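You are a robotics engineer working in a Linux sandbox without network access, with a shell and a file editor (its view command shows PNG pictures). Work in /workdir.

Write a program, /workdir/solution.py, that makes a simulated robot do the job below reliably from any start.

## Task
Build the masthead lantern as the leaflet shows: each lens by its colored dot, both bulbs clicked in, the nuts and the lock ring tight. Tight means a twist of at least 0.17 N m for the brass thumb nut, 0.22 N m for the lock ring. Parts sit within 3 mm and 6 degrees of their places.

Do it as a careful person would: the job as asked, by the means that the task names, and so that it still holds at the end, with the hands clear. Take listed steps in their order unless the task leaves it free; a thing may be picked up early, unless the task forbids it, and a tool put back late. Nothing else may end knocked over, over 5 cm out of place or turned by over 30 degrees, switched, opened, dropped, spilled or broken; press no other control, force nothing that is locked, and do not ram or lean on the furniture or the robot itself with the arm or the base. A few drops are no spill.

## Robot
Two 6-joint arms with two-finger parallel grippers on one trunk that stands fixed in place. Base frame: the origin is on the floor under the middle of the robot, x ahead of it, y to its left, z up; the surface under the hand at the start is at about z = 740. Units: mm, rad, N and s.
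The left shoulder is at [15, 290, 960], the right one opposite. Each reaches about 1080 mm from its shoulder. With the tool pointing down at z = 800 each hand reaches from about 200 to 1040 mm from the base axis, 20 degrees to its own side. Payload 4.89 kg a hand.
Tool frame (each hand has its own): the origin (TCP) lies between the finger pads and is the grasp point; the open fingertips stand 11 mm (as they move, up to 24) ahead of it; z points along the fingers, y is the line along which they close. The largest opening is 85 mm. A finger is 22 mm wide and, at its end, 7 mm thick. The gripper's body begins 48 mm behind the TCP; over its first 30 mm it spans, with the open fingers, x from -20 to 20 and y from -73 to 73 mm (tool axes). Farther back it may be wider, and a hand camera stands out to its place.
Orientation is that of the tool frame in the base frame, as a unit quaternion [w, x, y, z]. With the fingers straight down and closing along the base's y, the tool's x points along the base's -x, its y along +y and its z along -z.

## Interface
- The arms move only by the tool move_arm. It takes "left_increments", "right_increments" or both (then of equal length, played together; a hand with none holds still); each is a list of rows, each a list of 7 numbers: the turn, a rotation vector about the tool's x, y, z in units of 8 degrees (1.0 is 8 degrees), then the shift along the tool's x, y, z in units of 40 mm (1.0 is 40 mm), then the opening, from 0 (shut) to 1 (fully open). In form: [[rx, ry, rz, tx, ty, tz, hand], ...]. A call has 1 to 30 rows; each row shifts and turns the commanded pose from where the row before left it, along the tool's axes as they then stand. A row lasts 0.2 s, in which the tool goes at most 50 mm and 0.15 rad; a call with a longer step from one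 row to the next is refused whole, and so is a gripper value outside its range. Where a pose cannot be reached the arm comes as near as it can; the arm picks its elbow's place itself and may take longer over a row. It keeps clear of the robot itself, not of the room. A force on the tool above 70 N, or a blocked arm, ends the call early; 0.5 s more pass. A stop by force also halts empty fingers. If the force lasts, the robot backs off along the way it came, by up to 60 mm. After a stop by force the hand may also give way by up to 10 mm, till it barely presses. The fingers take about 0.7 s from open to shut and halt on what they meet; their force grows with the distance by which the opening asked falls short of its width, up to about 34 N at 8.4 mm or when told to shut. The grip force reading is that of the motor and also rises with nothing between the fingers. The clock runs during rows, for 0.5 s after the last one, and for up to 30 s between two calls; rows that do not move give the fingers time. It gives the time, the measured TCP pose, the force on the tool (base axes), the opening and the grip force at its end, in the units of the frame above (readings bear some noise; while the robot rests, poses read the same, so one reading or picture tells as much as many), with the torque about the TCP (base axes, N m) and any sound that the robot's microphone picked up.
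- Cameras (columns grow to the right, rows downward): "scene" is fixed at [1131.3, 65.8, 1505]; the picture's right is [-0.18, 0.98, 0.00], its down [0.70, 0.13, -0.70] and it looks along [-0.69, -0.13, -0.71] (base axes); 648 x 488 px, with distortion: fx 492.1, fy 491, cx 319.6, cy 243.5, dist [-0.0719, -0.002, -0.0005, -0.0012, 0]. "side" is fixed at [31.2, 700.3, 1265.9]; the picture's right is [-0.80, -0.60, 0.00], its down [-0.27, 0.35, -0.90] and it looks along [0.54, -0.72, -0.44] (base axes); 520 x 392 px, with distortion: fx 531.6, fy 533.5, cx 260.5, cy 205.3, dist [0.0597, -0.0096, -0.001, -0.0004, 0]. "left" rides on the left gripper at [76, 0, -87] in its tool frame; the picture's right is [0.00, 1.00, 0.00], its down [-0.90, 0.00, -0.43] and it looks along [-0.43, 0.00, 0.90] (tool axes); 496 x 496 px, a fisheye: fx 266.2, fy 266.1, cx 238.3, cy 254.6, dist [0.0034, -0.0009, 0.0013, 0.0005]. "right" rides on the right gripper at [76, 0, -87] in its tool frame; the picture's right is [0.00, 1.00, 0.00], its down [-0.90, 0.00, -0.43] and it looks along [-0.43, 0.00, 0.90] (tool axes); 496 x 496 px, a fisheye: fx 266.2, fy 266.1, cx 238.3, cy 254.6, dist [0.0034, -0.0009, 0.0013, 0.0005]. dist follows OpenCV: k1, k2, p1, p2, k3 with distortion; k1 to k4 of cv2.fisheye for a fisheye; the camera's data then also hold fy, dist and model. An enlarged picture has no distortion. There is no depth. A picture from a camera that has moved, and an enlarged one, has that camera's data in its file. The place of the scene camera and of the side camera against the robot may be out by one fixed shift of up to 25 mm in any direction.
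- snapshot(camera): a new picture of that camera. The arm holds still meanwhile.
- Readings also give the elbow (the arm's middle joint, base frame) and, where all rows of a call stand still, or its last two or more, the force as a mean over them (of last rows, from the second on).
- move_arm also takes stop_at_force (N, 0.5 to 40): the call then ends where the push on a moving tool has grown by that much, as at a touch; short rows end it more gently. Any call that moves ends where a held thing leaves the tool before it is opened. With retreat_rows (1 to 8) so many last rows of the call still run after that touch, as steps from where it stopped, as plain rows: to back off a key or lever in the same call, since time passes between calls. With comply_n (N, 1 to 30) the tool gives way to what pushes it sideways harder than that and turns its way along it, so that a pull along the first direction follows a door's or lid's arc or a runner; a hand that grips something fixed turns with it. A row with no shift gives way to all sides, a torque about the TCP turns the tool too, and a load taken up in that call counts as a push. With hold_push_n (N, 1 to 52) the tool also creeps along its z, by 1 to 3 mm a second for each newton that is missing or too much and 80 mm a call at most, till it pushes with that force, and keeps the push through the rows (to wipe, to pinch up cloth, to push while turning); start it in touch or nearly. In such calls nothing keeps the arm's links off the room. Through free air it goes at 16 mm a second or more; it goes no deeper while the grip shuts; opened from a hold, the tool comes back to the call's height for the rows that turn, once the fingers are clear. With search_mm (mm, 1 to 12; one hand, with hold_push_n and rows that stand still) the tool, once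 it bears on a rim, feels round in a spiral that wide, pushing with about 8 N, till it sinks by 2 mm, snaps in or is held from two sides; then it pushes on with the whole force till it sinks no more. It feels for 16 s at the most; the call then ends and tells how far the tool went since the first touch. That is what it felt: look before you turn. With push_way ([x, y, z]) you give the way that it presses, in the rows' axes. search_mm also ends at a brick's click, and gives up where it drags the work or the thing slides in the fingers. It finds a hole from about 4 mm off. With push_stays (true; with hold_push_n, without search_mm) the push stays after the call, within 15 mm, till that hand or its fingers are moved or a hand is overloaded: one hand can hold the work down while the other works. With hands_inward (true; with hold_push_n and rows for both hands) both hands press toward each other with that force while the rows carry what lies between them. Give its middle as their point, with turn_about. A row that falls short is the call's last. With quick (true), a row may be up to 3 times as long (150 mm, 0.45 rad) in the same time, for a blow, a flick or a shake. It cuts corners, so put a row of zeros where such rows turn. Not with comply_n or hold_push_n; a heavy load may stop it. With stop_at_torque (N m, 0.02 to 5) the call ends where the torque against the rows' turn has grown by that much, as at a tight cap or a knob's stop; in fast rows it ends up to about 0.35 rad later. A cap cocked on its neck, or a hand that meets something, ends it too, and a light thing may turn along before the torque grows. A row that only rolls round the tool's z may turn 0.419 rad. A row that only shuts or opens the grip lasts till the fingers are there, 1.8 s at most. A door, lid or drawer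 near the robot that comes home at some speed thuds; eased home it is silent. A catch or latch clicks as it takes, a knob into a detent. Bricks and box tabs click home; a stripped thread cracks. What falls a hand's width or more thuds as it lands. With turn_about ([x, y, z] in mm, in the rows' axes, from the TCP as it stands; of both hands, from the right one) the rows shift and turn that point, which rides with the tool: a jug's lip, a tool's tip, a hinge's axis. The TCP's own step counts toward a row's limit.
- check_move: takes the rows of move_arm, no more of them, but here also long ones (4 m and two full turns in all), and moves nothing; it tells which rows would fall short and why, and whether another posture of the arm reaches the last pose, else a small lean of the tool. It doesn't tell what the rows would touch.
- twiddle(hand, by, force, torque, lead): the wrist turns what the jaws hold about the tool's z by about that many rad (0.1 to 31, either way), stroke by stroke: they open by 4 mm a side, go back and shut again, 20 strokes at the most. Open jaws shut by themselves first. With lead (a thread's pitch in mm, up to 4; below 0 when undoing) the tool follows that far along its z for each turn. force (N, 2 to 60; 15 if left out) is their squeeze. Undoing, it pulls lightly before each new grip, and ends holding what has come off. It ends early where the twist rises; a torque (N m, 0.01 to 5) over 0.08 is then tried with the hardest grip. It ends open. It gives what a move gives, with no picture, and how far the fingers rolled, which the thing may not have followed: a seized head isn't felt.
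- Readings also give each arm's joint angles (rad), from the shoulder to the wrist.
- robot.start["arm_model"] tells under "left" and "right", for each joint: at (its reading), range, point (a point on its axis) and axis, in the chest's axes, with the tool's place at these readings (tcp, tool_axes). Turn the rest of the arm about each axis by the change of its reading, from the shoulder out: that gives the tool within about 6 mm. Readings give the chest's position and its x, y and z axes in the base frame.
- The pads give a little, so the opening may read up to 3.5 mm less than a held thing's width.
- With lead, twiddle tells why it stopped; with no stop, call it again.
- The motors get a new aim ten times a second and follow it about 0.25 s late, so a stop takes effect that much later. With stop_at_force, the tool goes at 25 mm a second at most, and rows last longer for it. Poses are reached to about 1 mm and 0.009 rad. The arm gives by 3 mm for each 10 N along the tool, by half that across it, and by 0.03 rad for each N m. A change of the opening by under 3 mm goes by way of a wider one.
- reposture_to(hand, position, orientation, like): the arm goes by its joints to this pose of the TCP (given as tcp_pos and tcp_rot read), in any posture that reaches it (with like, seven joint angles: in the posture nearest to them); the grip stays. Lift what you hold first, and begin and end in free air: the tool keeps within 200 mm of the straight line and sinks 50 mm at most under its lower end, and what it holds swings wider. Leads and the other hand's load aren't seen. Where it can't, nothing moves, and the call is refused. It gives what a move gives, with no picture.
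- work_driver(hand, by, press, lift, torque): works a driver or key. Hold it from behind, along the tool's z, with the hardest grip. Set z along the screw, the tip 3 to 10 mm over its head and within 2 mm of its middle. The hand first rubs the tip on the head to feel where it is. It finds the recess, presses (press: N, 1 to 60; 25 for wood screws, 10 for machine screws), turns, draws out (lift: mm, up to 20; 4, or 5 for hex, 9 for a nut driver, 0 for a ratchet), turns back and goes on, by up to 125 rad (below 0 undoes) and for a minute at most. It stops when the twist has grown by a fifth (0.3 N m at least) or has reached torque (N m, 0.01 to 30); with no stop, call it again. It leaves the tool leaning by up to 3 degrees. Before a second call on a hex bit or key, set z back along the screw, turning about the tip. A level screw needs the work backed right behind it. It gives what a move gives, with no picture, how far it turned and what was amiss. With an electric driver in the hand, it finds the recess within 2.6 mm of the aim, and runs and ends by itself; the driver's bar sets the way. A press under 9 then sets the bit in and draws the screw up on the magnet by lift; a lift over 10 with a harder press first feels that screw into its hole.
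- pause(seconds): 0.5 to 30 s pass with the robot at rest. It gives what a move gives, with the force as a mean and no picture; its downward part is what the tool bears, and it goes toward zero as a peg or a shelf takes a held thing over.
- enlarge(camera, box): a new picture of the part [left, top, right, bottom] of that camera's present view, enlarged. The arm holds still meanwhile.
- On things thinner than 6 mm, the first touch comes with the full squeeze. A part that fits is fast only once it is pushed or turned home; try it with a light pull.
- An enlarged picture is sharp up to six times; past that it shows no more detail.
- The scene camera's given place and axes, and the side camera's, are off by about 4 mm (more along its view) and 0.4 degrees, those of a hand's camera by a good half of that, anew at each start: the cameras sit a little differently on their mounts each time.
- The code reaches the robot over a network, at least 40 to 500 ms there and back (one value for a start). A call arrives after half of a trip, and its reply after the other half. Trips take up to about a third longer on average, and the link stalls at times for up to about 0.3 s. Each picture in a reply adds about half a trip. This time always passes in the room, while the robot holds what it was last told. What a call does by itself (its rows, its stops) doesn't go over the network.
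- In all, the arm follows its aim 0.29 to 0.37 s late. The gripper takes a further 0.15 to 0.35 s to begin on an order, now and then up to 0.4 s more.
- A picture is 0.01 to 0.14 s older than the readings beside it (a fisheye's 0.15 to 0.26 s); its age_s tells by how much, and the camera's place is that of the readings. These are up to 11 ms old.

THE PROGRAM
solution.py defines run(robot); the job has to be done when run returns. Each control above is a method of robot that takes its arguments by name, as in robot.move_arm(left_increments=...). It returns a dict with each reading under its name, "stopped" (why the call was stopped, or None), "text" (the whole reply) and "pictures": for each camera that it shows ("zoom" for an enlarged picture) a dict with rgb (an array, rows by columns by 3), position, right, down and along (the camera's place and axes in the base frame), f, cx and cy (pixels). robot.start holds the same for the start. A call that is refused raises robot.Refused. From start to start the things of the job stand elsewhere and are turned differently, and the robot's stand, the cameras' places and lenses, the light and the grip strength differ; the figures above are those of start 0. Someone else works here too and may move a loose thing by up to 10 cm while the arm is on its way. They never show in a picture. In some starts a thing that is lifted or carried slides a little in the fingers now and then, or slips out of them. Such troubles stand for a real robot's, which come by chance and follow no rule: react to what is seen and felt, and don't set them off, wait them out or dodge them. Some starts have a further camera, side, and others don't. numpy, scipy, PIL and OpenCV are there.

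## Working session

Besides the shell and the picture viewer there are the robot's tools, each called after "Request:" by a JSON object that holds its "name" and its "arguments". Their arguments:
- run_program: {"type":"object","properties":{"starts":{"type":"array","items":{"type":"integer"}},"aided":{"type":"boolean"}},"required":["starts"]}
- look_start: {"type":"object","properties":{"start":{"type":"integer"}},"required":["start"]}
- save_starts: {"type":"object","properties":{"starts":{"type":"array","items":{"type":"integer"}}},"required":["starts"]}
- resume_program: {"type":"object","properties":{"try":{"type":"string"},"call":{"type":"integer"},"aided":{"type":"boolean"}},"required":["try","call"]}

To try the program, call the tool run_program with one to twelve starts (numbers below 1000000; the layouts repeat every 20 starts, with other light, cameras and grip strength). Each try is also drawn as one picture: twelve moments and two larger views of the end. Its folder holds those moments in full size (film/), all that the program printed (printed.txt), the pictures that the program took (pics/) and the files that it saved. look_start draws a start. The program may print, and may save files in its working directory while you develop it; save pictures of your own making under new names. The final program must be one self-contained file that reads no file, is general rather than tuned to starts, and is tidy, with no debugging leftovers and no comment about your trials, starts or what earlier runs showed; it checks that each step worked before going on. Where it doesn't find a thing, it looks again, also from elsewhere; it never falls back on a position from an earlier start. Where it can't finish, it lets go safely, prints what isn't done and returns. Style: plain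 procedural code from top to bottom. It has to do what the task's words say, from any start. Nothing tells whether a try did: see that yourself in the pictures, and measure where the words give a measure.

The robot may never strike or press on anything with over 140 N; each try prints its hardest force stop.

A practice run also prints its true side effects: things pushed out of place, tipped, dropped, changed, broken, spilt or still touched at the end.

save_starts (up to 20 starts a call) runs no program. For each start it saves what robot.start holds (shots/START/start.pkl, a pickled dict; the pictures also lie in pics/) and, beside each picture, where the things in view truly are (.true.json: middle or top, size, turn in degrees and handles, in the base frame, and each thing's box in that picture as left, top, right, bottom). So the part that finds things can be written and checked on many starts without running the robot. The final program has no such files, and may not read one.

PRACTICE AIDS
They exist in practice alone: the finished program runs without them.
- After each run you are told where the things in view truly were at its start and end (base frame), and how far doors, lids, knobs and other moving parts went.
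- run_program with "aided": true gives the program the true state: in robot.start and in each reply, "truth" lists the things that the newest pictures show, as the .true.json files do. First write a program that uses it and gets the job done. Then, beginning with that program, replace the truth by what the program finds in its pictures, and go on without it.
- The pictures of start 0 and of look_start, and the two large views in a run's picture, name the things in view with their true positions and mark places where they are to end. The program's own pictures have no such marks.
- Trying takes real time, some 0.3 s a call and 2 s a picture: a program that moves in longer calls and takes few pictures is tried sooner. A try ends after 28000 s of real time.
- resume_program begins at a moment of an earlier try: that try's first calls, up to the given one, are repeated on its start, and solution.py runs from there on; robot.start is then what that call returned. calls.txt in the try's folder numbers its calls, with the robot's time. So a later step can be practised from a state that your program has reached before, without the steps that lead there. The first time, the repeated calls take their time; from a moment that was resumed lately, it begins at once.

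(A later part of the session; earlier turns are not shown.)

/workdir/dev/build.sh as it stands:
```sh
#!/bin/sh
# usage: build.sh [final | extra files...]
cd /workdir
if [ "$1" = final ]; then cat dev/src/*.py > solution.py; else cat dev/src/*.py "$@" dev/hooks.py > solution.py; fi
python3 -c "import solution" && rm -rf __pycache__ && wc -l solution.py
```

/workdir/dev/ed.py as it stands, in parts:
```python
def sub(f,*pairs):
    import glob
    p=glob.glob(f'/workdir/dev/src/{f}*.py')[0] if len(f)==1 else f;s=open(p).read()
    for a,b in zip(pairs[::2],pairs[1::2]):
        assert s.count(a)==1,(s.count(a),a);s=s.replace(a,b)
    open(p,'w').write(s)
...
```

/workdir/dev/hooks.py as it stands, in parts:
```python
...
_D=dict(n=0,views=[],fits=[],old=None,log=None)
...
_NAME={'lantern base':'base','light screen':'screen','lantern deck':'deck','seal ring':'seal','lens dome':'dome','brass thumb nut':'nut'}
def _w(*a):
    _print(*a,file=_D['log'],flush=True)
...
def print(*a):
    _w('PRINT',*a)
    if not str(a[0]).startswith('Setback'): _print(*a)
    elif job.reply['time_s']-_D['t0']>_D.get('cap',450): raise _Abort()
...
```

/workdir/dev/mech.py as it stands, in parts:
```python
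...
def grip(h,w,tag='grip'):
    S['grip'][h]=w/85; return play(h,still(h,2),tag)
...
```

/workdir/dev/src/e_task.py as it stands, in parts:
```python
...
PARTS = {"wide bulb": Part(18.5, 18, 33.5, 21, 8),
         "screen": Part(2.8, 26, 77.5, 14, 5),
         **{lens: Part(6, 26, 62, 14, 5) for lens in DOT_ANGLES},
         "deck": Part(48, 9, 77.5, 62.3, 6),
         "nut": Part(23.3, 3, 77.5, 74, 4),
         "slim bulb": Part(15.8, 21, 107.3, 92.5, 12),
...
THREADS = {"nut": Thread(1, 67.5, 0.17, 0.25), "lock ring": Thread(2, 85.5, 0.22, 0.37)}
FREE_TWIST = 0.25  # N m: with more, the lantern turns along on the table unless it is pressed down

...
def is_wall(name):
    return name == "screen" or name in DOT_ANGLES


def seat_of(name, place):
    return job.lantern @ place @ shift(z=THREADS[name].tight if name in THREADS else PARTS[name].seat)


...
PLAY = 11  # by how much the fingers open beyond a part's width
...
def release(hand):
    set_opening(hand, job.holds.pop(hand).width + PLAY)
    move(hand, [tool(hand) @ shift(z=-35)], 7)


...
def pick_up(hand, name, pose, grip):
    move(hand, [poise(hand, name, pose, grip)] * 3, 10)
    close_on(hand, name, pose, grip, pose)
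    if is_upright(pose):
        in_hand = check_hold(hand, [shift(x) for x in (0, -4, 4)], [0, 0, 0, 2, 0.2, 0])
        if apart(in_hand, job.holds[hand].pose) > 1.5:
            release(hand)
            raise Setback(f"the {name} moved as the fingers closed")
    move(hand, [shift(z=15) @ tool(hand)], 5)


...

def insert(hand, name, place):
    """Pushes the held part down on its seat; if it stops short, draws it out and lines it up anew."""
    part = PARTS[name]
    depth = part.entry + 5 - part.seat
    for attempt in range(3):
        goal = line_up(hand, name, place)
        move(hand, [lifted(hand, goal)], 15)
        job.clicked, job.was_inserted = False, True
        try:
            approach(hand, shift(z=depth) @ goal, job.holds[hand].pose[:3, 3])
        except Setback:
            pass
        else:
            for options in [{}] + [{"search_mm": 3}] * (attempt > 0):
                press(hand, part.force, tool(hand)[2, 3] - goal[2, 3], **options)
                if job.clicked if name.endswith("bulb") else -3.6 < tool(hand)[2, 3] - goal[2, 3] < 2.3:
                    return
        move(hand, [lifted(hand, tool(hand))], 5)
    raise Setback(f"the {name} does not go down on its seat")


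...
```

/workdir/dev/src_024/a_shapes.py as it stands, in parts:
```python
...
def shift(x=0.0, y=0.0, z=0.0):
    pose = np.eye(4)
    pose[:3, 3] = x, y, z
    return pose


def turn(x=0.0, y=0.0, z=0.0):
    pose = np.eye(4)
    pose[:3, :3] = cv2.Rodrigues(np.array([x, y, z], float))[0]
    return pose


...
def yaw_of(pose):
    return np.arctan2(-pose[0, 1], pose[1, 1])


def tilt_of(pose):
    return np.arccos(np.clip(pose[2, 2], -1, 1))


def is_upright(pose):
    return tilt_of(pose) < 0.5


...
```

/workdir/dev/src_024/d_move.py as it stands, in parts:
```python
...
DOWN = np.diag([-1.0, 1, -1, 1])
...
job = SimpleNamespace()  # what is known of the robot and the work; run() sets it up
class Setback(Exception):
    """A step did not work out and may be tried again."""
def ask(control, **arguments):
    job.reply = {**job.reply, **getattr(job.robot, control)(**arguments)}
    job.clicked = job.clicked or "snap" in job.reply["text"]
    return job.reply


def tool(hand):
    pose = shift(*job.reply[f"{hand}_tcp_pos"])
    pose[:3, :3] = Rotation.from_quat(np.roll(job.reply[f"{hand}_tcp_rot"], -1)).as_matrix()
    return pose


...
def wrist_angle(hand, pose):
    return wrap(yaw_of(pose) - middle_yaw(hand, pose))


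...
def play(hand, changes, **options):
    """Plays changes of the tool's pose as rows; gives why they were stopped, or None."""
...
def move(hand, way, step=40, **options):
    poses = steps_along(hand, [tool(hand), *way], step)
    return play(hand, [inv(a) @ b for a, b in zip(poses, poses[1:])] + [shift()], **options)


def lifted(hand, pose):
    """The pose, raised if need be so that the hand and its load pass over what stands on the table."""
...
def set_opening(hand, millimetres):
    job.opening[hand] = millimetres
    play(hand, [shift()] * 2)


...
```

```bash
cd /workdir; ./sm 026 | cut -c1-200; ./mg 026_start75 0 | cut -c1-220 | tail -40; ./mg 026_start75 1 | cut -c1-220 | head -70
```

```text
== 026_start109 END t 1523.3 cpu 27
  4: the nut slipped out of the fingers.
  7: The lantern is built.
== 026_start110 END t 1677.2 cpu 29
  1: the screen slipped out of the fingers.
  7: The lantern is built.
== 026_start72 END t 1413.7 cpu 25
  7: The lantern is built.
== 026_start75 END t 696.3 cpu 34
      6   1: the lantern is not where it was.
  1: ABORTED at step 1
== 026_start76 END t 1658.8 cpu 33
  4: the nut slipped out of the fingers.
  4: the left arm was stopped: stopped in row 1 (left hand): the held thing left the tool; the commanded pose is now the measured 
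  5: the nut slipped out of the fingers.
  7: The lantern is built.
== 026_start78 END t 1495.2 cpu 26
  7: The lantern is built.
== 026_start93 END t 1453.2 cpu 33
  7: The lantern is built.
== 026_start94 END t 1424.8 cpu 24
  7: The lantern is built.
53 VIEW 16 get_bearings/calibrate
55 t87 get_bearings/calibrate l [539.3 205.6 925.] y-120.0 w 85.3 
57 VIEW 17 get_bearings/calibrate
58 t92 get_bearings/calibrate l [560.8 120.3 925.9] y-0.2 w 85.3 
60 VIEW 18 get_bearings/calibrate
61 t96 get_bearings/calibrate l [497.6 219.2 924.2] y-0.0 w 85.3 
63 VIEW 19 get_bearings/calibrate
64 t98 get_bearings/calibrate l [538.8 219.9 989.9] y-0.1 w 85.3 
66 VIEW 20 get_bearings/calibrate
67 t101 get_bearings/calibrate l [627.1 220.7 938.1] y0.2 w 85.3 
69 VIEW 21 get_bearings/calibrate
70 t104 get_bearings/calibrate l [561.1 324.2 923.5] y0.2 w 85.3 
72 VIEW 22 get_bearings/calibrate
73 t110 get_bearings/calibrate l [539. 231.8 926.5] y119.6 w 85.3 
75 VIEW 23 get_bearings/calibrate
STEP 0 screen t 110.6 cpu 5
 SIGHT screen 8 0.57 [428. -158.] err [-0.9 0.1 -0.] | 0.51 [353. -81.] err [-0.9 1.6 -0.] | 0.37 [480. -11.] err [-8.6 0.4 -14.] | 0.23 [428. -193.] 
78 VIEW 24 fetch/find/look_down
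 SIGHT screen 1 0.55 [429. -158.] err [-0.2 -0.5 -0.] | 0.23 [441. -192.] err [11.8 -34.1 0.]
81 VIEW 25 fetch/examine
 FIT examine/measure screen q0.93 [433.1 -176.1 740.] y102.7 d [0.2 -0. -0.] err [0.2 -0.5 -0.]
82 t129 fetch/pick_up l [428.7 -155.5 848.9] y102.9 w 14.4 
83 t132 close_on/approach l [427.3 -153. 790.7] y102.6 w 14.4 
87 t137 pick_up/close_on/set_opening l [428.2 -155.3 789.7] y102.3 w 2.9 
89 VIEW 26 fetch/pick_up/check_hold
 FIT pick_up/check_hold screen q0.91 [433.1 -176.3 740.] y102.3 d [0.3 -0.2 -0.] err [0.2 -0.7 0.]
90 t140 fetch/pick_up l [428.9 -155.7 806.7] y102.3 w 2.9 
93 VIEW 27 insert/insert/line_up
 FIT line_up/track_lantern ('details', 0) q0.62 [546.7 220.2 740.] y-113.0 d [-0. 0. 0.] 
95 VIEW 28 insert/line_up/check_hold
 FIT line_up/check_hold screen q0.90 [520.9 165.7 840.5] y67.4 d [0.3 0.3 -0.7] err [-0.3 0.2 -0.3] tilt 0.5/0
96 t147 insert/insert l [531.6 184.9 890.8] y66.7 w 2.9 
97 t149 insert/approach l [533. 183.4 875.2] y66.8 w 2.9 
103 t161 insert/insert/press l [532. 184.4 818.4] y66.8 F [-0.6, 0.4, -1.3] w 2.9 
104 t164 insert/insert/press l [532.2 184.2 803.8] y66.8 F [-0.9, -0.7, 5.4] w 2.9 
 DEPTH screen -0.5 grip 21.7
105 t166 release/set_opening l [532.2 184.3 803.9] y66.8 w 14.1 
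106 t168 release l [531.7 185. 837.4] y66.8 w 14.1 
109 VIEW 29 look_at_seat
112 VIEW 30 look_at_seat
STEP 1 screen t 174.5 cpu 11
115 VIEW 31 fetch/find/look_down
 SIGHT screen 1 0.55 [354. -83.] err [0.2 0.4 0.]
118 VIEW 32 fetch/examine
 FIT examine/measure screen q0.92 [370.6 -75. 740.] y-154.7 d [0.1 -0. 0.] err [0.3 0.3 -0.]
119 t184 fetch/pick_up l [351.6 -83.5 846.8] y25.5 w 14.1 
120 t188 close_on/approach l [352.4 -82. 793.2] y25.1 w 14.1 
122 t190 pick_up/close_on/set_opening l [351.9 -84.4 789.3] y25.1 w 2.7 
124 VIEW 33 fetch/pick_up/check_hold
 FIT pick_up/check_hold screen q0.93 [371.1 -75.5 740.] y-154.9 d [0.3 -0. -0.] err [-0.2 -0.1 0.] tilt 0.1/0
125 t193 fetch/pick_up l [351.7 -84.2 805.5] y25.1 w 2.7 
128 VIEW 34 insert/insert/line_up
 FIT line_up/track_lantern ('details', 0) q0.61 [546.6 220.1 740.] y-113.0 d [-0. 0. 0.] 
130 VIEW 35 insert/line_up/check_hold
 FIT line_up/check_hold screen q0.89 [607.6 222.2 838.] y179.9 d [0.3 0. 0.2] err [0.5 0.4 -0.1] tilt 0.5/0
131 t201 insert/insert l [585.3 219. 892.2] y-1.0 w 2.7 
132 t202 insert/approach l [585.7 219. 876.3] y-0.5 w 2.7 
139 t216 insert/insert/press l [586.3 219.5 838.6] y-0.5 F [0.6, -0.2, 1.8] w 2.7 
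140 t221 insert/insert/press l [586. 219.9 831.5] y-0.5 F [-1.6, 0.9, 4.5] w 2.7 
141 t226 insert/insert/press l [586. 219.7 828.8] y-0.5 F [-1.1, -0.1, 4.3] w 2.7 
142 t231 insert/insert/press l [585.9 219.9 826.7] y-0.5 F [-1.3, 0.6, 3.7] w 2.7 
143 t235 insert/insert/press l [585.9 219.8 824.8] y-0.5 F [-2.9, 0.6, 5.4] w 2.7 
144 t239 insert/insert/press l [586. 219.8 822.9] y-0.5 F [-2.5, 0.8, 3.4] w 2.7 
145 t243 insert/insert l [587.1 220. 889.] y-0.5 w 2.7 
 MOVED lantern base [547.0, 220.0, 779.0] -23.0 -> [547.0, 216.0, 843.0] -19.0 1
 MOVED light screen [531.0, 181.0, 778.0] -113.0 -> [534.0, 176.0, 842.0] -109.0 1
148 VIEW 36 insert/insert/line_up
 FIT line_up/track_lantern ('rims', 'base') q0.10 [549.3 217.2 740.] y-113.0 d [1.2 -0.3 -0.] 
 MOVED lantern base [546.0, 216.0, 843.0] -19.0 -> [313.0, -94.0, 794.0] -6.0 1
 MOVED light screen [534.0, 176.0, 842.0] -109.0 -> [309.0, -136.0, 793.0] -97.0 1
150 t251 line_up/put_down l [350.7 -85.3 826.8] y25.0 F [0.2, 0.2, -6.6] w 2.7 STOP FORCE
 MOVED lantern base [313.0, -94.0, 794.0] -6.0 -> [317.0, -103.0, 791.0] 4.0 4
 MOVED light screen [309.0, -136.0, 793.0] -97.0 -> [320.0, -144.0, 788.0] -86.0 4
151 t252 put_down/release/set_opening l [350.8 -85.3 827.1] y25.0 w 13.8 
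 MOVED lantern base [317.0, -103.0, 791.0] 4.0 -> [316.0, -103.0, 788.0] 4.0 8
 MOVED light screen [353.0, -84.0, 800.0] 25.0 -> [354.0, -85.0, 793.0] 27.0 8
 MOVED light screen [320.0, -144.0, 788.0] -86.0 -> [319.0, -145.0, 784.0] -85.0 8
 MOVED brass thumb nut [358.0, -58.0, 748.0] 112.0 -> [358.0, -57.0, 748.0] 112.0 0
152 t254 put_down/release l [351.7 -85. 862.9] y25.0 w 13.8 
155 VIEW 37 line_up/find_lantern/look_down
158 VIEW 38 line_up/find_lantern/look_down
 FIT line_up/track_lantern ('rims', 'base') q0.02 [420. 312.5 740.] y0.0 d [0.9 1. 0.] 
PRINT Setback: the lantern is not where it was.
161 VIEW 39 look_at_seat
164 VIEW 40 look_at_seat
 FIT look_at_seat/track_lantern ('rims', 'base') q0.00 [549.1 218. 740.] y-113.0 d [1. 0.5 -0.] 
167 VIEW 41 look_at_seat/find_lantern/look_down
170 VIEW 42 look_at_seat/find_lantern/look_down
 FIT look_at_seat/track_lantern ('rims', 'base') q0.04 [421.3 320.2 740.] y0.0 d [0.2 1.8 0.] 
173 VIEW 43 look_at_seat
176 VIEW 44 look_at_seat
 FIT look_at_seat/track_lantern ('rims', 'base') q0.00 [551. 218.4 740.] y-113.0 d [2.8 0.9 -0.] 
179 VIEW 45 look_at_seat/find_lantern/look_down
182 VIEW 46 look_at_seat/find_lantern/look_down
 FIT look_at_seat/track_lantern ('rims', 'base') q0.01 [414.9 315.5 740.] y0.0 d [1.7 1. 0.] 
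185 VIEW 47 fetch/find/look_down
 SIGHT screen 1 
187 VIEW 48 fetch/find
 SIGHT screen 1 
190 VIEW 49 fetch/find/look_down
 SIGHT screen 1 0.53 [488. -13.] err [-1.1 -1.5 -14.]
193 VIEW 50 fetch/examine
 FIT examine/measure screen q0.89 [473.2 -22.3 752.6] y35.9 d [-0. 0. -0.] err [-1.2 -0.7 -1.4]
194 t310 fetch/pick_up l [490.3 -10.1 859.3] y-144.1 w 13.8 
195 t314 close_on/approach l [491.7 -7.4 805.4] y-144.1 w 13.8 
200 t320 pick_up/close_on/set_opening l [489.6 -10.2 802.4] y-144.1 w 3.0 
202 VIEW 51 fetch/pick_up/check_hold
 FIT pick_up/check_hold screen q0.94 [472.9 -22.6 752.7] y35.9 d [-0.3 -0.1 -0.] err [-0.6 -0.8 -1.4] tilt 0.5/0
203 t322 fetch/pick_up l [490.2 -10.8 816.6] y-144.1 w 3.0 
206 VIEW 52 insert/insert/line_up
```

```bash
cd /workdir
grep -E "^(12[5-9]|13[0-9]|14[0-9]|15[0-2]) " runs/026_start75/log.txt | cut -c1-200; sed -n '143,150p' runs/026_start75/calls.txt | cut -c1-300; echo; grep -h "insert/insert " runs/02[0-6]*/log.txt | wc -l; for f in runs/02[0-6]*/log.txt; do awk -v f=$f '/^STEP/{s=$3" "$4; n=0} /insert\/insert\/press|^[0-9]+ t[0-9]+ insert\/press/{n++; if(n==4) print f, s}' $f; done
```

```text
125 t193 fetch/pick_up/move l [351.7 -84.2 805.5] y25.1 F [-0.2, -0.4, -0.6] Mz 0.0 w 2.7  
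126 t197 line_up/travel/move l [586.5 222.7 887. ] y-0.3 F [-0.5, -0.1, 0.5] Mz -0.02 w 2.7  
128   VIEW 34 insert/insert/line_up
130   VIEW 35 insert/line_up/check_hold
131 t201 insert/insert/move l [585.3 219.  892.2] y-1.0 F [0.0, 0.7, -0.6] Mz 0.0 w 2.7  
132 t202 insert/approach/move l [585.7 219.  876.3] y-0.5 F [-0.4, 0.2, -0.2] Mz 0.02 w 2.7  
133 t204 approach/servo/move l [587.1 220.  871.1] y-0.5 F [0.2, -0.4, -0.2] Mz -0.01 w 2.7  
134 t205 approach/servo/move l [586.4 219.3 872.3] y-0.5 F [0.6, -0.4, 0.7] Mz 0.0 w 2.7  
135 t206 approach/servo/move l [585.7 220.3 872. ] y-0.5 F [-0.2, 0.0, -0.5] Mz -0.02 w 2.7  
136 t207 approach/servo/move l [584.9 219.6 872.1] y-0.5 F [0.0, 0.1, 0.1] Mz 0.01 w 2.7  
137 t208 approach/servo/move l [585.7 218.8 871.1] y-0.5 F [-0.1, -0.2, -0.3] Mz -0.02 w 2.7  
138 t209 approach/servo/move l [586.4 219.5 872. ] y-0.5 F [0.5, -0.6, -0.4] Mz -0.01 w 2.7  
139 t216 insert/insert/press l [586.3 219.5 838.6] y-0.5 F [0.6, -0.2, 1.8] Mz 0.01 w 2.7  
140 t221 insert/insert/press l [586.  219.9 831.5] y-0.5 F [-1.6, 0.9, 4.5] Mz 0.0 w 2.7  
141 t226 insert/insert/press l [586.  219.7 828.8] y-0.5 F [-1.1, -0.1, 4.3] Mz 0.01 w 2.7  
142 t231 insert/insert/press l [585.9 219.9 826.7] y-0.5 F [-1.3, 0.6, 3.7] Mz 0.02 w 2.7  
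143 t235 insert/insert/press l [585.9 219.8 824.8] y-0.5 F [-2.9, 0.6, 5.4] Mz 0.04 w 2.7  
144 t239 insert/insert/press l [586.  219.8 822.9] y-0.5 F [-2.5, 0.8, 3.4] Mz 0.0 w 2.7  
145 t243 insert/insert/move l [587.1 220.  889. ] y-0.5 F [-1.0, 0.5, -8.4] Mz 0.02 w 2.7  
146 t244 line_up/travel/move l [585.9 220.3 890.8] y-0.9 F [0.8, 0.2, -7.2] Mz 0.0 w 2.7  
148   VIEW 36 insert/insert/line_up
149 t249 put_down/travel/move l [351.8 -86.2 845.5] y25.0 F [-0.8, -2.3, 4.8] Mz -0.01 w 2.7  
150 t251 line_up/put_down/move l [350.7 -85.3 826.8] y25.0 F [0.2, 0.2, -6.6] Mz -0.01 w 2.7 STOP stopped in row 6 (left hand): the force on the tool changed by as much as was asked; the commanded pos
151 t252 put_down/release/set_opening l [350.8 -85.3 827.1] y25.0 F [-0.7, 1.0, 0.0] Mz 0.01 w 13.8  
152 t254 put_down/release/move l [351.7 -85.  862.9] y25.0 F [-0.1, 0.4, 0.6] Mz 0.01 w 13.8  
143 234.9 s move_arm
144 239.0 s move_arm
145 242.7 s move_arm
146 244.2 s move_arm
147 245.2 s pause
148 245.2 s enlarge
149 249.1 s move_arm
150 250.8 s move_arm

0
runs/020_start40/log.txt screen t
runs/020_start44/log.txt screen t
runs/020_start52/log.txt screen t
runs/020_start58/log.txt deck t
runs/021_start42/log.txt deck t
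runs/021_start48/log.txt screen t
runs/021_start48/log.txt white lens
runs/021_start52/log.txt green lens
runs/022_start47/log.txt nut t
runs/022_start70/log.txt nut t
runs/022_start73/log.txt nut t
runs/025_start110/log.txt screen t
runs/025_start110/log.txt red lens
runs/025_start75/log.txt white lens
runs/025_start94/log.txt white lens
runs/026_start109/log.txt screen t
runs/026_start110/log.txt deck t
runs/026_start75/log.txt screen t
runs/026_start76/log.txt deck t
```

View /workdir/tmp/a.png

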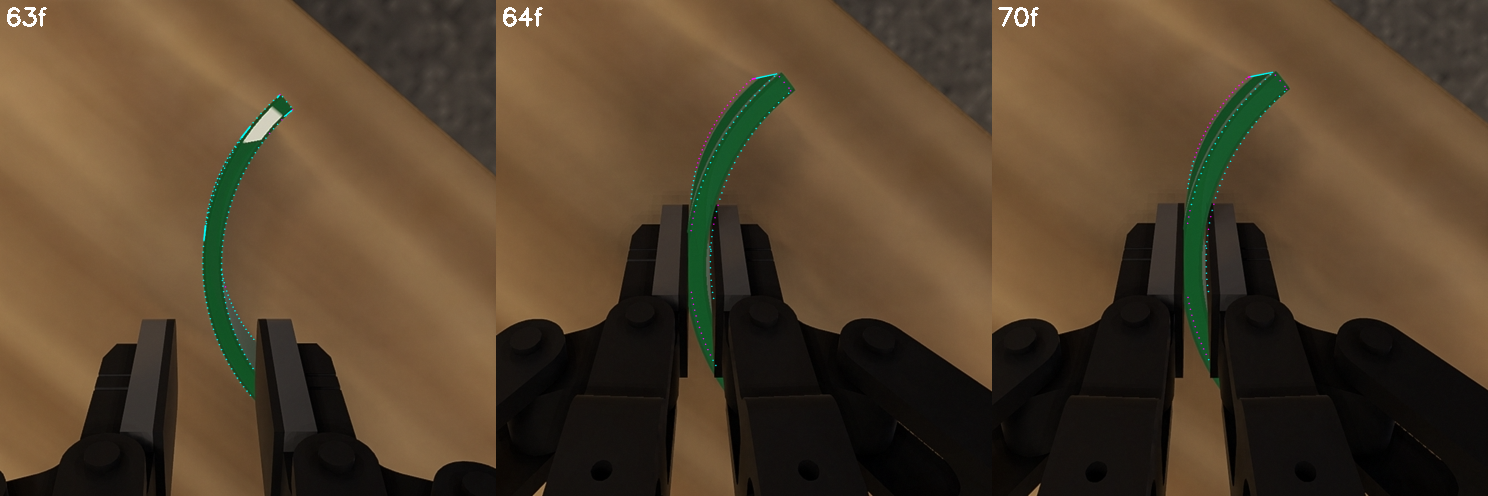

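```bash
cd /workdir; python3 - <<'EOF'
import re,glob,collections,numpy as np
W=collections.defaultdict(list)
for f in glob.glob('runs/02[1-6]*/log.txt'):
    s=None
    for l in open(f):
        if l.startswith('STEP'): s=' '.join(l.split()[2:-4])
        m=re.match(r'\d+ t\d+ (line_up/travel/move|insert/insert/move|insert/move) .* F \[([^\]]*)\]',l)
        if m: W[s].append(float(m[2].split(',')[2]))
for s,v in W.items(): v=np.array(v);print(s,len(v),'%.2f %.2f'%(v.mean(),v.std()),np.sort(v)[:4])
EOF
grep -n "def is_upright" -A12 dev/src/*.py; grep -n "def tilt_of" -A3 dev/src/*.py; cat dev/ed.py
```

```text
wide bulb 60 -0.06 0.42 [-1.1 -0.9 -0.7 -0.7]
screen 252 -0.17 0.83 [-8.4 -7.2 -1.4 -1.1]
red lens 66 -0.20 0.47 [-1.3 -1.  -1.  -1. ]
green lens 63 -0.19 0.47 [-1.2 -1.  -0.9 -0.9]
white lens 70 -0.23 0.49 [-1.5 -1.2 -1.2 -1.1]
deck 90 -2.00 0.79 [-3.4 -3.3 -3.2 -3.2]
nut 284 -0.43 0.52 [-1.9 -1.9 -1.8 -1.7]
slim bulb 54 -0.05 0.53 [-1.3 -1.3 -1.1 -1. ]
seal 55 -0.09 0.56 [-1.5 -1.3 -0.9 -0.9]
dome 49 -0.24 0.50 [-1.4 -1.  -0.9 -0.9]
lock ring 48 -0.51 0.47 [-1.5 -1.3 -1.3 -1.3]
dev/src/a_shapes.py:70:def is_upright(pose):
dev/src/a_shapes.py-71-    return tilt_of(pose) < 0.5
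dev/src/a_shapes.py-72-
dev/src/a_shapes.py-73-
dev/src/a_shapes.py-74-def is_overturned(pose):
dev/src/a_shapes.py-75-    return tilt_of(pose) > pi - 0.5
dev/src/a_shapes.py-76-
dev/src/a_shapes.py-77-
dev/src/a_shapes.py-78-def is_lying(pose):
dev/src/a_shapes.py-79-    return not is_upright(pose) and not is_overturned(pose)
dev/src/a_shapes.py-80-
dev/src/a_shapes.py-81-
dev/src/a_shapes.py-82-def apart(a, b):
dev/src/a_shapes.py:66:def tilt_of(pose):
dev/src/a_shapes.py-67-    return np.arccos(np.clip(pose[2, 2], -1, 1))
dev/src/a_shapes.py-68-
dev/src/a_shapes.py-69-
def sub(f,*pairs):
    import glob
    p=glob.glob(f'/workdir/dev/src/{f}*.py')[0] if len(f)==1 else f;s=open(p).read()
    for a,b in zip(pairs[::2],pairs[1::2]):
        assert s.count(a)==1,(s.count(a),a);s=s.replace(a,b)
    open(p,'w').write(s)
def fun(f,name,new):
    import glob,re
    p=glob.glob(f'/workdir/dev/src/{f}*.py')[0];s=open(p).read()
    m=re.search(r'^def '+name+r'\(.*?(?=^\S|\Z)',s,re.S|re.M);assert m,name
    i=m.start();j=re.search(r'\n(?=\S)|\Z',s[i:]).end()+i
    s=s[:i]+(new.strip('\n')+('\n\n\n' if j<len(s) or f!='e' else '\n') if new else '')+s[j:]
    open(p,'w').write(s)
```

```bash
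cd /workdir; for f in 021_start42 026_start110 026_start76; do echo == $f; awk '/^STEP/{p=($3=="deck")} p' runs/$f/log.txt | grep -E "insert/press|insert/move|DEPTH|check_hold|Setback" | cut -c1-170; done; for f in 025_start110:red 025_start75:white 025_start94:white; do echo == $f; awk -v n=${f#*:} '/^STEP/{p=($3==n)} p' runs/${f%:*}/log.txt | grep -E "insert/press|insert/move|DEPTH|Setback" | cut -c1-170; done
```

```text
== 021_start42
322   VIEW 75 fetch/pick_up/check_hold
     FIT pick_up/check_hold deck q0.81 [590.1 346.  740. ] y-20.5 d [-0.2  0.1  0. ] err [-0.2  0.2 -0.9] tilt 0.2/0
     FIT pick_up/check_hold deck q0.81 [590.1 346.1 740. ] y-20.5 d [-4.2  0.5  0. ] err [-0.2  0.2 -0.9] tilt 0.2/0
     FIT pick_up/check_hold deck q0.27 [585.2 346.4 740. ] y-20.5 d [-1.1  0.1  0. ] err [-5.2  0.6 -0.9] tilt 0.2/0
328   VIEW 77 insert/line_up/check_hold
     FIT line_up/check_hold deck q0.81 [600.1  57.6 880.7] y-28.9 d [-0.1  0.1  0. ] err [-0.2 -0.3 -0.2] tilt 0.4/0
     FIT line_up/check_hold deck q0.81 [600.1  57.6 880.7] y-28.9 d [-0.1  0.   3. ] err [-0.2 -0.3 -0.2] tilt 0.4/0
     FIT line_up/check_hold deck q0.35 [600.1  57.6 875.2] y-28.9 d [-0.1  0.   0.5] err [-0.2 -0.3 -5.7] tilt 0.4/0
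     FIT line_up/check_hold deck q0.81 [600.1  57.6 880.7] y-28.9 d [-0.1  0.1 -3. ] err [-0.2 -0.3 -0.2] tilt 0.4/0
     FIT line_up/check_hold deck q0.81 [600.1  57.6 880.7] y-28.9 d [-0.1  0.1 -6. ] err [-0.2 -0.3 -0.2] tilt 0.4/0
     FIT line_up/check_hold deck q0.32 [600.2  57.6 871.9] y-28.9 d [ 0.  -0.   0.2] err [-0.1 -0.3 -9. ] tilt 0.4/0
     FIT line_up/check_hold deck q0.28 [600.3  57.6 867.4] y-28.9 d [ 0.1 -0.  -1.3] err [ -0.   -0.3 -13.5] tilt 0.4/0
     FIT line_up/check_hold deck q0.26 [600.3  57.6 864.7] y-28.9 d [ 0.2 -0.  -1. ] err [  0.   -0.3 -16.2] tilt 0.4/0
     FIT line_up/check_hold deck q0.26 [600.3  57.6 864.7] y-28.9 d [ 0.2 -0.1  2. ] err [  0.   -0.3 -16.2] tilt 0.4/0
329 t617 insert/insert/move l [514.1  80.  870.7] y-13.9 F [0.5, 0.1, -1.8] Mz 0.01 w 47.8  
333 t626 insert/insert/press l [514.8  79.  846.4] y-14.4 F [1.2, 1.5, 4.2] Mz -0.26 w 47.8  
334 t629 insert/insert/press l [514.8  78.9 846.4] y-14.4 F [1.0, 2.3, 3.4] Mz -0.26 w 47.8  
335 t632 insert/insert/move l [514.1  79.2 867.9] y-13.9 F [0.1, 0.7, -1.5] Mz -0.02 w 47.8  
340   VIEW 79 insert/line_up/check_hold
     FIT line_up/check_hold deck q0.74 [600.7  57.4 880.9] y-28.9 d [-0.  -0.  -0.6] err [-0.6 -0.3  0. ] tilt 0.2/0
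     FIT line_up/check_hold deck q0.74 [600.7  57.4 880.9] y-28.9 d [-0.  -0.   2.4] err [-0.6 -0.3  0. ] tilt 0.2/0
     FIT line_up/check_hold deck q0.35 [600.8  57.4 874.4] y-28.9 d [ 0.1 -0.  -1.1] err [-0.5 -0.3 -6.5] tilt 0.2/0
     FIT line_up/check_hold deck q0.74 [600.7  57.4 880.9] y-28.9 d [-0.  -0.1 -3.6] err [-0.6 -0.3  0. ] tilt 0.2/0
     FIT line_up/check_hold deck q0.71 [600.8  57.4 881.2] y-28.9 d [ 0.  -0.1 -6.3] err [-0.6 -0.3  0.3] tilt 0.2/0
     FIT line_up/check_hold deck q0.34 [600.8  57.4 874.3] y-28.9 d [0.1 0.  1.8] err [-0.5 -0.3 -6.6] tilt 0.2/0
     FIT line_up/check_hold deck q0.30 [601.   57.4 868.2] y-28.9 d [ 0.2 -0.  -1.3] err [ -0.4  -0.4 -12.7] tilt 0.2/0
     FIT line_up/check_hold deck q0.30 [601.   57.4 868.1] y-28.9 d [ 0.2 -0.   1.6] err [ -0.4  -0.4 -12.8] tilt 0.2/0
     FIT line_up/check_hold deck q0.26 [601.1  57.3 864.9] y-28.9 d [ 0.3 -0.1  1.4] err [ -0.3  -0.4 -16. ] tilt 0.2/0
341 t641 insert/insert/move l [514.7  79.5 871.6] y-13.9 F [0.2, -0.1, -2.7] Mz -0.02 w 47.8  
344 t649 insert/insert/press l [514.4  79.2 846.3] y-14.4 F [0.8, 2.6, 3.7] Mz -0.27 w 47.8  
345 t652 insert/insert/press l [514.3  79.2 846.3] y-14.4 F [1.5, 2.0, 3.9] Mz -0.24 w 47.8  
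346 t661 insert/insert/press l [514.2  78.2 832.4] y-12.1 F [-0.2, -0.1, -2.1] Mz -0.01 w 47.8 STOP stopped in row 11 (left hand): it sank and bears again, or is held fro
   DEPTH deck -0.1 grip 21.3
== 026_start110
264   VIEW 58 fetch/pick_up/check_hold
     FIT pick_up/check_hold deck q0.81 [481.2 450.2 740. ] y88.7 d [-0.1 -0.3 -0. ] err [ 0.2 -1.2 -0.9] tilt 0.0/0
     FIT pick_up/check_hold deck q0.81 [481.2 450.2 740. ] y88.7 d [-4.1 -0.2  0. ] err [ 0.2 -1.2 -0.9] tilt 0.0/0
     FIT pick_up/check_hold deck q0.32 [476.4 450.5 740. ] y88.7 d [-0.9 -0.1  0. ] err [-4.6 -0.9 -0.9] tilt 0.0/0
270   VIEW 60 insert/line_up/check_hold
     FIT line_up/check_hold deck q0.72 [502.3 176.  878.7] y-179.8 d [ 0.1 -0.1 -4.5] err [ 0.6  0.1 -0.2] tilt 0.3/0
     FIT line_up/check_hold deck q0.72 [502.3 176.  878.7] y-179.8 d [ 0.1 -0.1 -1.5] err [ 0.6  0.1 -0.2] tilt 0.3/0
     FIT line_up/check_hold deck q0.72 [502.3 176.  878.7] y-179.8 d [ 0.1 -0.1  1.5] err [ 0.6  0.1 -0.2] tilt 0.3/0
     FIT line_up/check_hold deck q0.40 [502.2 176.  884.1] y-179.8 d [ 0.  -0.2 -2.1] err [0.5 0.  5.2] tilt 0.3/0
     FIT line_up/check_hold deck q0.35 [502.3 175.9 886.3] y-179.8 d [ 0.1 -0.3 -2.9] err [ 0.6 -0.1  7.4] tilt 0.3/0
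     FIT line_up/check_hold deck q0.72 [502.3 176.  878.7] y-179.8 d [ 0.  -0.1  4.5] err [ 0.6  0.1 -0.2] tilt 0.3/0
     FIT line_up/check_hold deck q0.33 [502.3 176.2 869.3] y-179.8 d [ 0.   0.1 -1.9] err [ 0.6  0.3 -9.6] tilt 0.3/0
     FIT line_up/check_hold deck q0.33 [502.3 176.3 869.3] y-179.8 d [0.  0.1 1.1] err [ 0.6  0.3 -9.6] tilt 0.3/0
     FIT line_up/check_hold deck q0.30 [502.3 176.4 864.9] y-179.8 d [ 0.   0.3 -0.3] err [  0.6   0.4 -14. ] tilt 0.3/0
271 t461 insert/insert/move l [500.9  86.7 877.6] y90.2 F [0.6, 0.5, -2.6] Mz 0.0 w 48.5  
275 t469 insert/insert/press l [502.5  86.5 850.4] y89.8 F [-0.7, 0.8, 4.4] Mz -0.2 w 48.5  
276 t472 insert/insert/press l [502.5  86.5 850.4] y89.8 F [-0.6, 0.1, 2.8] Mz -0.27 w 48.5  
277 t474 insert/insert/move l [501.7  84.7 875. ] y90.2 F [-0.3, 0.4, -2.2] Mz -0.02 w 48.5  
282   VIEW 62 insert/line_up/check_hold
     FIT line_up/check_hold deck q0.72 [500.4 178.9 880.2] y-179.8 d [ 0. -0.  0.] err [ 0.8 -0.1 -0.7] tilt 0.1/0
     FIT line_up/check_hold deck q0.72 [500.4 178.9 880.2] y-179.8 d [ 0.1 -0.   3. ] err [ 0.8 -0.1 -0.7] tilt 0.1/0
     FIT line_up/check_hold deck q0.41 [500.3 178.9 877.7] y-179.8 d [-0.  -0.1  3.5] err [ 0.7 -0.1 -3.2] tilt 0.1/0
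     FIT line_up/check_hold deck q0.71 [500.4 178.9 880.2] y-179.8 d [ 0. -0. -3.] err [ 0.8 -0.1 -0.7] tilt 0.1/0
     FIT line_up/check_hold deck q0.41 [500.3 178.8 885.8] y-179.8 d [-0.  -0.1 -0.4] err [ 0.7 -0.2  4.9] tilt 0.1/0
     FIT line_up/check_hold deck q0.32 [500.3 179.1 870.9] y-179.8 d [-0.   0.2 -0.3] err [  0.7   0.1 -10. ] tilt 0.1/0
     FIT line_up/check_hold deck q0.29 [500.3 179.3 866.5] y-179.8 d [-0.   0.3 -1.7] err [  0.7   0.3 -14.4] tilt 0.1/0
     FIT line_up/check_hold deck q0.30 [500.3 179.3 866.4] y-179.8 d [0.  0.3 1.3] err [  0.7   0.3 -14.5] tilt 0.1/0
     FIT line_up/check_hold deck q0.26 [500.3 179.4 862.8] y-179.8 d [0.  0.4 0.6] err [  0.7   0.3 -18.1] tilt 0.1/0
283 t481 insert/insert/move l [505.5  88.4 877.9] y90.2 F [-0.6, 0.3, -1.8] Mz 0.02 w 48.5  
293 t495 insert/insert/press l [503.2  86.9 850.2] y89.8 F [-1.9, 1.1, 3.2] Mz -0.21 w 48.5  
294 t498 insert/insert/press l [503.1  86.9 850. ] y89.7 F [-0.5, 0.3, 4.8] Mz -0.29 w 48.5  
295 t504 insert/insert/press l [500.5  86.9 840.4] y91.0 F [0.2, 0.7, -1.7] Mz 0.0 w 48.5 STOP stopped in row 10 (left hand): it sank and bears again, or is held from two
296 t506 insert/insert/move l [499.   85.7 881.4] y91.0 F [0.0, 0.7, -2.8] Mz -0.03 w 48.5  
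301   VIEW 64 insert/line_up/check_hold
     FIT line_up/check_hold deck q0.58 [500.7 178.2 883.5] y-179.8 d [-0.1 -0.3  1.6] err [ 1.  -0.7  0.6] tilt 0.3/3
     FIT line_up/check_hold deck q0.43 [500.8 178.2 879.6] y-179.8 d [ 0.  -0.3  0.7] err [ 1.1 -0.7 -3.3] tilt 0.3/3
     FIT line_up/check_hold deck q0.32 [500.8 178.5 874.8] y-179.8 d [ 0.  -0.  -1.1] err [ 1.1 -0.5 -8.1] tilt 0.3/3
     FIT line_up/check_hold deck q0.59 [500.7 178.2 883.6] y-179.8 d [-0.1 -0.3 -1.3] err [ 1.  -0.7  0.7] tilt 0.3/3
     FIT line_up/check_hold deck q0.56 [500.7 178.2 884.5] y-179.8 d [-0.1 -0.3 -3.4] err [ 1.  -0.7  1.6] tilt 0.3/3
     FIT line_up/check_hold deck q0.32 [500.8 178.5 874.5] y-179.8 d [-0.  -0.   1.6] err [ 1.1 -0.5 -8.4] tilt 0.3/3
     FIT line_up/check_hold deck q0.29 [500.8 178.6 871.1] y-179.8 d [-0.   0.1  1.2] err [  1.1  -0.4 -11.8] tilt 0.3/3
     FIT line_up/check_hold deck q0.28 [500.8 178.7 869.9] y-179.8 d [-0.   0.2  3. ] err [  1.1  -0.3 -13. ] tilt 0.3/3
     FIT line_up/check_hold deck q0.25 [500.8 178.8 864.2] y-179.8 d [-0.   0.4  0.3] err [  1.1  -0.1 -18.7] tilt 0.3/3
302 t514 insert/insert/move l [505.4  85.  874.4] y91.5 F [-0.2, 0.3, -2.5] Mz 0.01 w 48.5  
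311 t527 insert/insert/press l [502.4  86.2 837.8] y91.2 F [-0.3, -1.4, 1.0] Mz -0.14 w 48.5  
312 t529 insert/insert/press l [502.6  86.1 837.2] y91.3 F [-0.8, 0.2, 4.4] Mz -0.13 w 48.5  
   DEPTH deck 1.3 grip 20.9
== 026_start76
183   VIEW 47 fetch/pick_up/check_hold
     FIT pick_up/check_hold deck q0.76 [474.8 641.5 740. ] y139.7 d [-0.2 -0.3 -0. ] err [ 0.1  0.1 -0.9] tilt 0.4/0
     FIT pick_up/check_hold deck q0.75 [474.8 641.5 740. ] y139.7 d [-4.2 -0.6 -0. ] err [ 0.1  0.1 -0.9] tilt 0.4/0
     FIT pick_up/check_hold deck q0.23 [470.9 641.1 740. ] y139.7 d [-0.1 -0.4 -0. ] err [-3.8 -0.3 -0.9] tilt 0.4/0
189   VIEW 49 insert/line_up/check_hold
     FIT line_up/check_hold deck q0.47 [526.6 119.2 878.1] y2.0 d [ 0.1  0.1 -3.3] err [0.1 0.2 1.2] tilt 0.2/0
     FIT line_up/check_hold deck q0.68 [526.7 119.3 876. ] y2.0 d [ 0.2  0.1 -2.4] err [ 0.2  0.3 -0.9] tilt 0.2/0
     FIT line_up/check_hold deck q0.68 [526.7 119.3 876. ] y2.0 d [0.2 0.1 0.6] err [ 0.2  0.3 -0.9] tilt 0.2/0
     FIT line_up/check_hold deck q0.40 [526.6 119.3 881.1] y2.0 d [ 0.1  0.1 -3.3] err [0.2 0.3 4.2] tilt 0.2/0
     FIT line_up/check_hold deck q0.28 [526.7 119.4 886.8] y2.0 d [ 0.3  0.3 -0.6] err [0.3 0.4 9.9] tilt 0.2/0
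     FIT line_up/check_hold deck q0.68 [526.7 119.3 876. ] y2.0 d [0.1 0.1 3.6] err [ 0.2  0.3 -0.9] tilt 0.2/0
     FIT line_up/check_hold deck q0.35 [526.6 119.2 869.4] y2.0 d [ 0.1  0.  -0. ] err [ 0.2  0.2 -7.5] tilt 0.2/0
     FIT line_up/check_hold deck q0.33 [526.5 119.1 866.9] y2.0 d [-0.  -0.   0.5] err [  0.1   0.1 -10. ] tilt 0.2/0
     FIT line_up/check_hold deck q0.29 [526.4 119.  862.2] y2.0 d [-0.1 -0.1 -1.2] err [ -0.    0.  -14.7] tilt 0.2/0
190 t330 insert/insert/move l [589.3 185.3 877.3] y-133.0 F [-0.2, -0.7, -1.8] Mz -0.01 w 48.5  
195 t340 insert/insert/press l [588.4 185.  850.6] y-132.5 F [-0.6, 0.2, 2.6] Mz 0.28 w 48.5  
196 t343 insert/insert/press l [588.4 185.1 850.6] y-132.5 F [0.1, 0.8, 2.4] Mz 0.24 w 48.5  
197 t345 insert/insert/move l [587.4 184.8 874.6] y-133.1 F [1.3, 0.6, -2.9] Mz 0.02 w 48.5  
202   VIEW 51 insert/line_up/check_hold
     FIT line_up/check_hold deck q0.70 [527.  119.5 880.4] y1.9 d [0.1 0.  0. ] err [-0.5  0.6 -0.5] tilt 0.1/0
     FIT line_up/check_hold deck q0.70 [527.  119.5 880.4] y1.9 d [0.1 0.  3. ] err [-0.5  0.6 -0.5] tilt 0.1/0
     FIT line_up/check_hold deck q0.35 [526.9 119.4 874. ] y1.9 d [-0.  -0.1 -0.4] err [-0.5  0.5 -6.9] tilt 0.1/0
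     FIT line_up/check_hold deck q0.70 [527.  119.5 880.4] y1.9 d [ 0.1 -0.  -3. ] err [-0.5  0.6 -0.5] tilt 0.1/0
     FIT line_up/check_hold deck q0.49 [526.9 119.5 882.6] y1.9 d [-0.  -0.1 -3.8] err [-0.5  0.5  1.7] tilt 0.1/0
     FIT line_up/check_hold deck q0.33 [526.8 119.4 871.5] y1.9 d [-0.1 -0.2  0.1] err [-0.6  0.4 -9.4] tilt 0.1/0
     FIT line_up/check_hold deck q0.29 [526.7 119.3 866.5] y1.9 d [-0.2 -0.2 -1.9] err [ -0.7   0.3 -14.4] tilt 0.1/0
     FIT line_up/check_hold deck q0.29 [526.7 119.3 866.5] y1.9 d [-0.2 -0.2  1.1] err [ -0.7   0.3 -14.4] tilt 0.1/0
     FIT line_up/check_hold deck q0.26 [526.7 119.2 862.8] y1.9 d [-0.2 -0.3  0.4] err [ -0.7   0.3 -18.1] tilt 0.1/0
203 t354 insert/insert/move l [588.  185.4 877.9] y-133.1 F [0.1, -0.1, -1.3] Mz -0.02 w 48.5  
208 t363 insert/insert/press l [588.6 185.1 851. ] y-133.1 F [-1.4, -0.6, 4.0] Mz 0.25 w 48.5  
209 t366 insert/insert/press l [588.6 185.1 851. ] y-133.1 F [-0.7, -1.1, 4.8] Mz 0.25 w 48.5  
210 t372 insert/insert/press l [588.5 185.8 837.6] y-132.8 F [-0.1, 0.0, -2.1] Mz 0.03 w 48.5 STOP stopped in row 11 (left hand): it sank and bears again, or is held from
   DEPTH deck -0.1 grip 20.6
== 025_start110:red
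305 t516 insert/insert/move l [472.3  43.  891.1] y-33.7 F [-0.2, 0.3, -0.1] Mz -0.02 w 6.0  
309 t528 insert/insert/press l [472.   42.6 810.3] y-33.6 F [-0.5, -0.1, 3.8] Mz 0.05 w 6.0  
310 t530 insert/insert/press l [472.1  42.5 810.3] y-33.6 F [-2.1, 1.8, 5.2] Mz 0.02 w 6.0  
311 t534 insert/insert/move l [472.7  43.  891. ] y-33.6 F [-0.9, -0.2, 0.1] Mz -0.02 w 6.0  
317 t539 insert/insert/move l [473.   43.  896.8] y-32.5 F [0.5, -0.3, -0.1] Mz -0.02 w 6.0  
321 t551 insert/insert/press l [473.3  42.1 811.7] y-33.2 F [0.1, -0.7, 2.2] Mz 0.0 w 6.0  
322 t553 insert/insert/press l [473.3  42.  811.3] y-33.2 F [-0.1, -0.7, 4.3] Mz -0.03 w 6.0  
   DEPTH red lens 1.5 grip 19.7
== 025_start75:white
306 t476 insert/insert/move l [567.4 269.4 890.8] y-22.8 F [-0.7, -0.2, 0.5] Mz 0.0 w 6.0  
319 t497 insert/insert/press l [566.9 270.1 807.2] y-22.8 F [-1.2, 0.0, 7.4] Mz -0.05 w 6.0  
320 t499 insert/insert/press l [567.1 270.1 807.2] y-22.8 F [-0.5, 0.3, 5.5] Mz -0.03 w 6.0  
321 t503 insert/insert/move l [566.3 269.3 890.8] y-22.8 F [0.7, 0.7, -0.1] Mz 0.02 w 6.0  
327 t508 insert/insert/move l [567.9 269.  894.1] y-24.1 F [0.1, 1.2, 0.3] Mz -0.04 w 6.0  
331 t520 insert/insert/press l [566.7 269.4 815.6] y-24.1 F [0.2, 1.5, 4.9] Mz 0.0 w 6.0  
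332 t522 insert/insert/press l [567.4 269.4 814.3] y-23.9 F [3.0, -1.5, 3.9] Mz 0.1 w 6.0  
333 t524 insert/insert/press l [567.8 269.5 812.1] y-23.5 F [3.8, 0.0, 4.0] Mz 0.14 w 6.0  
334 t527 insert/insert/press l [568.  269.2 811.4] y-23.5 F [2.6, -1.5, 3.6] Mz 0.2 w 6.5  
335 t533 insert/insert/press l [570.2 270.3 807.2] y-24.8 F [0.1, -0.1, 1.6] Mz 0.03 w 6.2 STOP stopped in row 7 (left hand): it sank and bears again, or is held from two
   DEPTH white lens 0.1 grip 26.0
== 025_start94:white
300 t551 insert/insert/move l [658.1 222.7 891.6] y80.5 F [0.1, -0.3, -0.2] Mz 0.02 w 6.3  
303 t562 insert/insert/press l [657.9 222.3 811.6] y81.1 F [1.2, 0.1, 4.2] Mz 0.02 w 6.3  
304 t564 insert/insert/press l [657.9 222.3 811.5] y81.1 F [0.3, -0.8, 4.5] Mz 0.0 w 6.3  
305 t569 insert/insert/move l [656.8 222.7 889.3] y81.1 F [-1.0, 0.4, -0.4] Mz -0.03 w 6.3  
311 t575 insert/insert/move l [657.2 222.7 892.9] y81.6 F [-0.4, -0.3, -0.3] Mz -0.01 w 6.3  
318 t591 insert/insert/press l [657.8 222.7 811.5] y81.6 F [-1.3, 0.0, 4.4] Mz 0.02 w 6.3  
319 t594 insert/insert/press l [657.9 222.7 811.5] y81.6 F [-0.6, -0.5, 4.9] Mz -0.03 w 6.3  
320 t601 insert/insert/press l [655.6 226.  807.7] y77.1 F [-0.1, 0.9, 0.1] Mz 0.01 w 6.3 STOP stopped in row 8 (left hand): it sank and bears again, or is held from two 
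321 t606 insert/insert/move l [656.4 225.6 894.1] y77.0 F [-0.4, 0.5, 0.0] Mz 0.04 w 6.3  
327 t612 insert/insert/move l [658.1 223.4 893.2] y82.1 F [0.2, -0.7, -0.4] Mz 0.02 w 6.3  
330 t623 insert/insert/press l [659.  224.  809.4] y81.9 F [1.5, 3.2, 4.2] Mz -0.1 w 6.3  
331 t626 insert/insert/press l [658.7 224.4 808.9] y81.8 F [0.5, 3.0, 4.8] Mz -0.14 w 6.3  
332 t635 insert/insert/press l [659.8 226.1 803.8] y81.7 F [-0.6, 0.5, 0.6] Mz 0.02 w 6.0 STOP stopped in row 7 (left hand): it sank and bears again, or is held from two 
   DEPTH white lens -1.6 grip 35.4
```

```bash
cd /workdir; cp -r dev/src dev/src_026; ./py - <<'EOF'
from ed import *
sub('e','''def insert(hand, name, place):''','''def draw_out(hand, name):
    """Lifts the held part off the lantern; if the lantern comes along, lets the part go to right itself."""
    stuck = tool(hand)
    for goal in (shift(z=7) @ stuck, lifted(hand, stuck)):
        move(hand, [goal], 4)
        if job.reply[f"{hand}_ft_force"][2] < -0.7 * BASE_WEIGHT:
            move(hand, [stuck], 3)
            release(hand)
            raise Setback(f"the {name} was wedged")


def insert(hand, name, place):''',
'''        move(hand, [lifted(hand, tool(hand))], 5)
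    raise Setback(f"the {name} does not go down''','''        draw_out(hand, name)
    raise Setback(f"the {name} does not go down''',
'''FREE_TWIST = 0.25''','''BASE_WEIGHT = 7  # N
FREE_TWIST = 0.25''',
'''    if is_upright(pose):
        in_hand = check_hold''','''    if tilt_of(grip.pose @ DOWN) < 0.1:
        in_hand = check_hold''')
EOF
cat > dev/x_margin.py <<'EOF'


# ======== experiment: walls go in tilted at first; each nut's turn as built is compared with a fresh ladder
STEPS = STEPS[:11]
_TILTED = set(); _RNG = []
_line_up = line_up
def line_up(hand, name, place):
    goal = _line_up(hand, name, place)
    if not _RNG: _RNG.append(np.random.default_rng(int(abs(job.lantern[0, 3]) * 1000)))
    if is_wall(name) and job.done not in _TILTED:
        _TILTED.add(job.done)
        a = _RNG[0].choice([-1, 1]) * _RNG[0].uniform(2.5, 5)
        foot = shift(*job.holds[hand].pose[:3, 3])
        _w("TILTED", name, "%.1f" % a)
        return goal @ foot @ turn(y=radians(a)) @ inv(foot)
    return goal
_tighten = tighten
def tighten(hand, name):
    ok = _tighten(hand, name)
    _D['t0'] += 200
    pose = seat_of(*STEPS[job.done]); width = PARTS[name].width + PLAY
    def rel():
        T = job.reply["truth"]
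        u = min((t for t in T if _NAME.get(t["name"], t["name"]) == name), key=lambda t: norm(pose[:3, 3] - t["centre"]))
        b = [t for t in T if t["name"] in ("lantern deck", "lantern base")][0]
        return u["yaw"] - b["yaw"]
    z = tool(hand)[2, 3]
    set_opening(hand, width); r0 = rel(); out = []
    def note(tag):
        set_opening(hand, width); out.append(f"{tag} {-((rel() - r0 + 180) % 360 - 180):.0f}")
    move(hand, [shift(*tool(hand)[:2, 3], min(z, 834.5)) @ turn(z=yaw_of(tool(hand)) - pi / 4 * round(wrist_angle(hand, tool(hand)) / (pi / 4))) @ DOWN] * 2)
    set_opening(hand, 0); g = job.reply[hand + "_grip_force"]
    play(hand, [shift()] * 2 + [turn(z=-0.06)] * 22); note("undone")
    for tq in (0.06, 0.13, 0.17, 0.21):
        s = ask("twiddle", hand=hand, by=6, lead=0.1, force=15, torque=tq)["stopped"] or ""
        note(f"{tq:.2f}{'S' if 'torque' in s else '-'}")
    _w("MARGIN", ok, "g%.0f z%.1f" % (g, z), " | ".join(out))
    return ok
EOF
dev/build.sh dev/x_margin.py
```

```text
1448 solution.py
```

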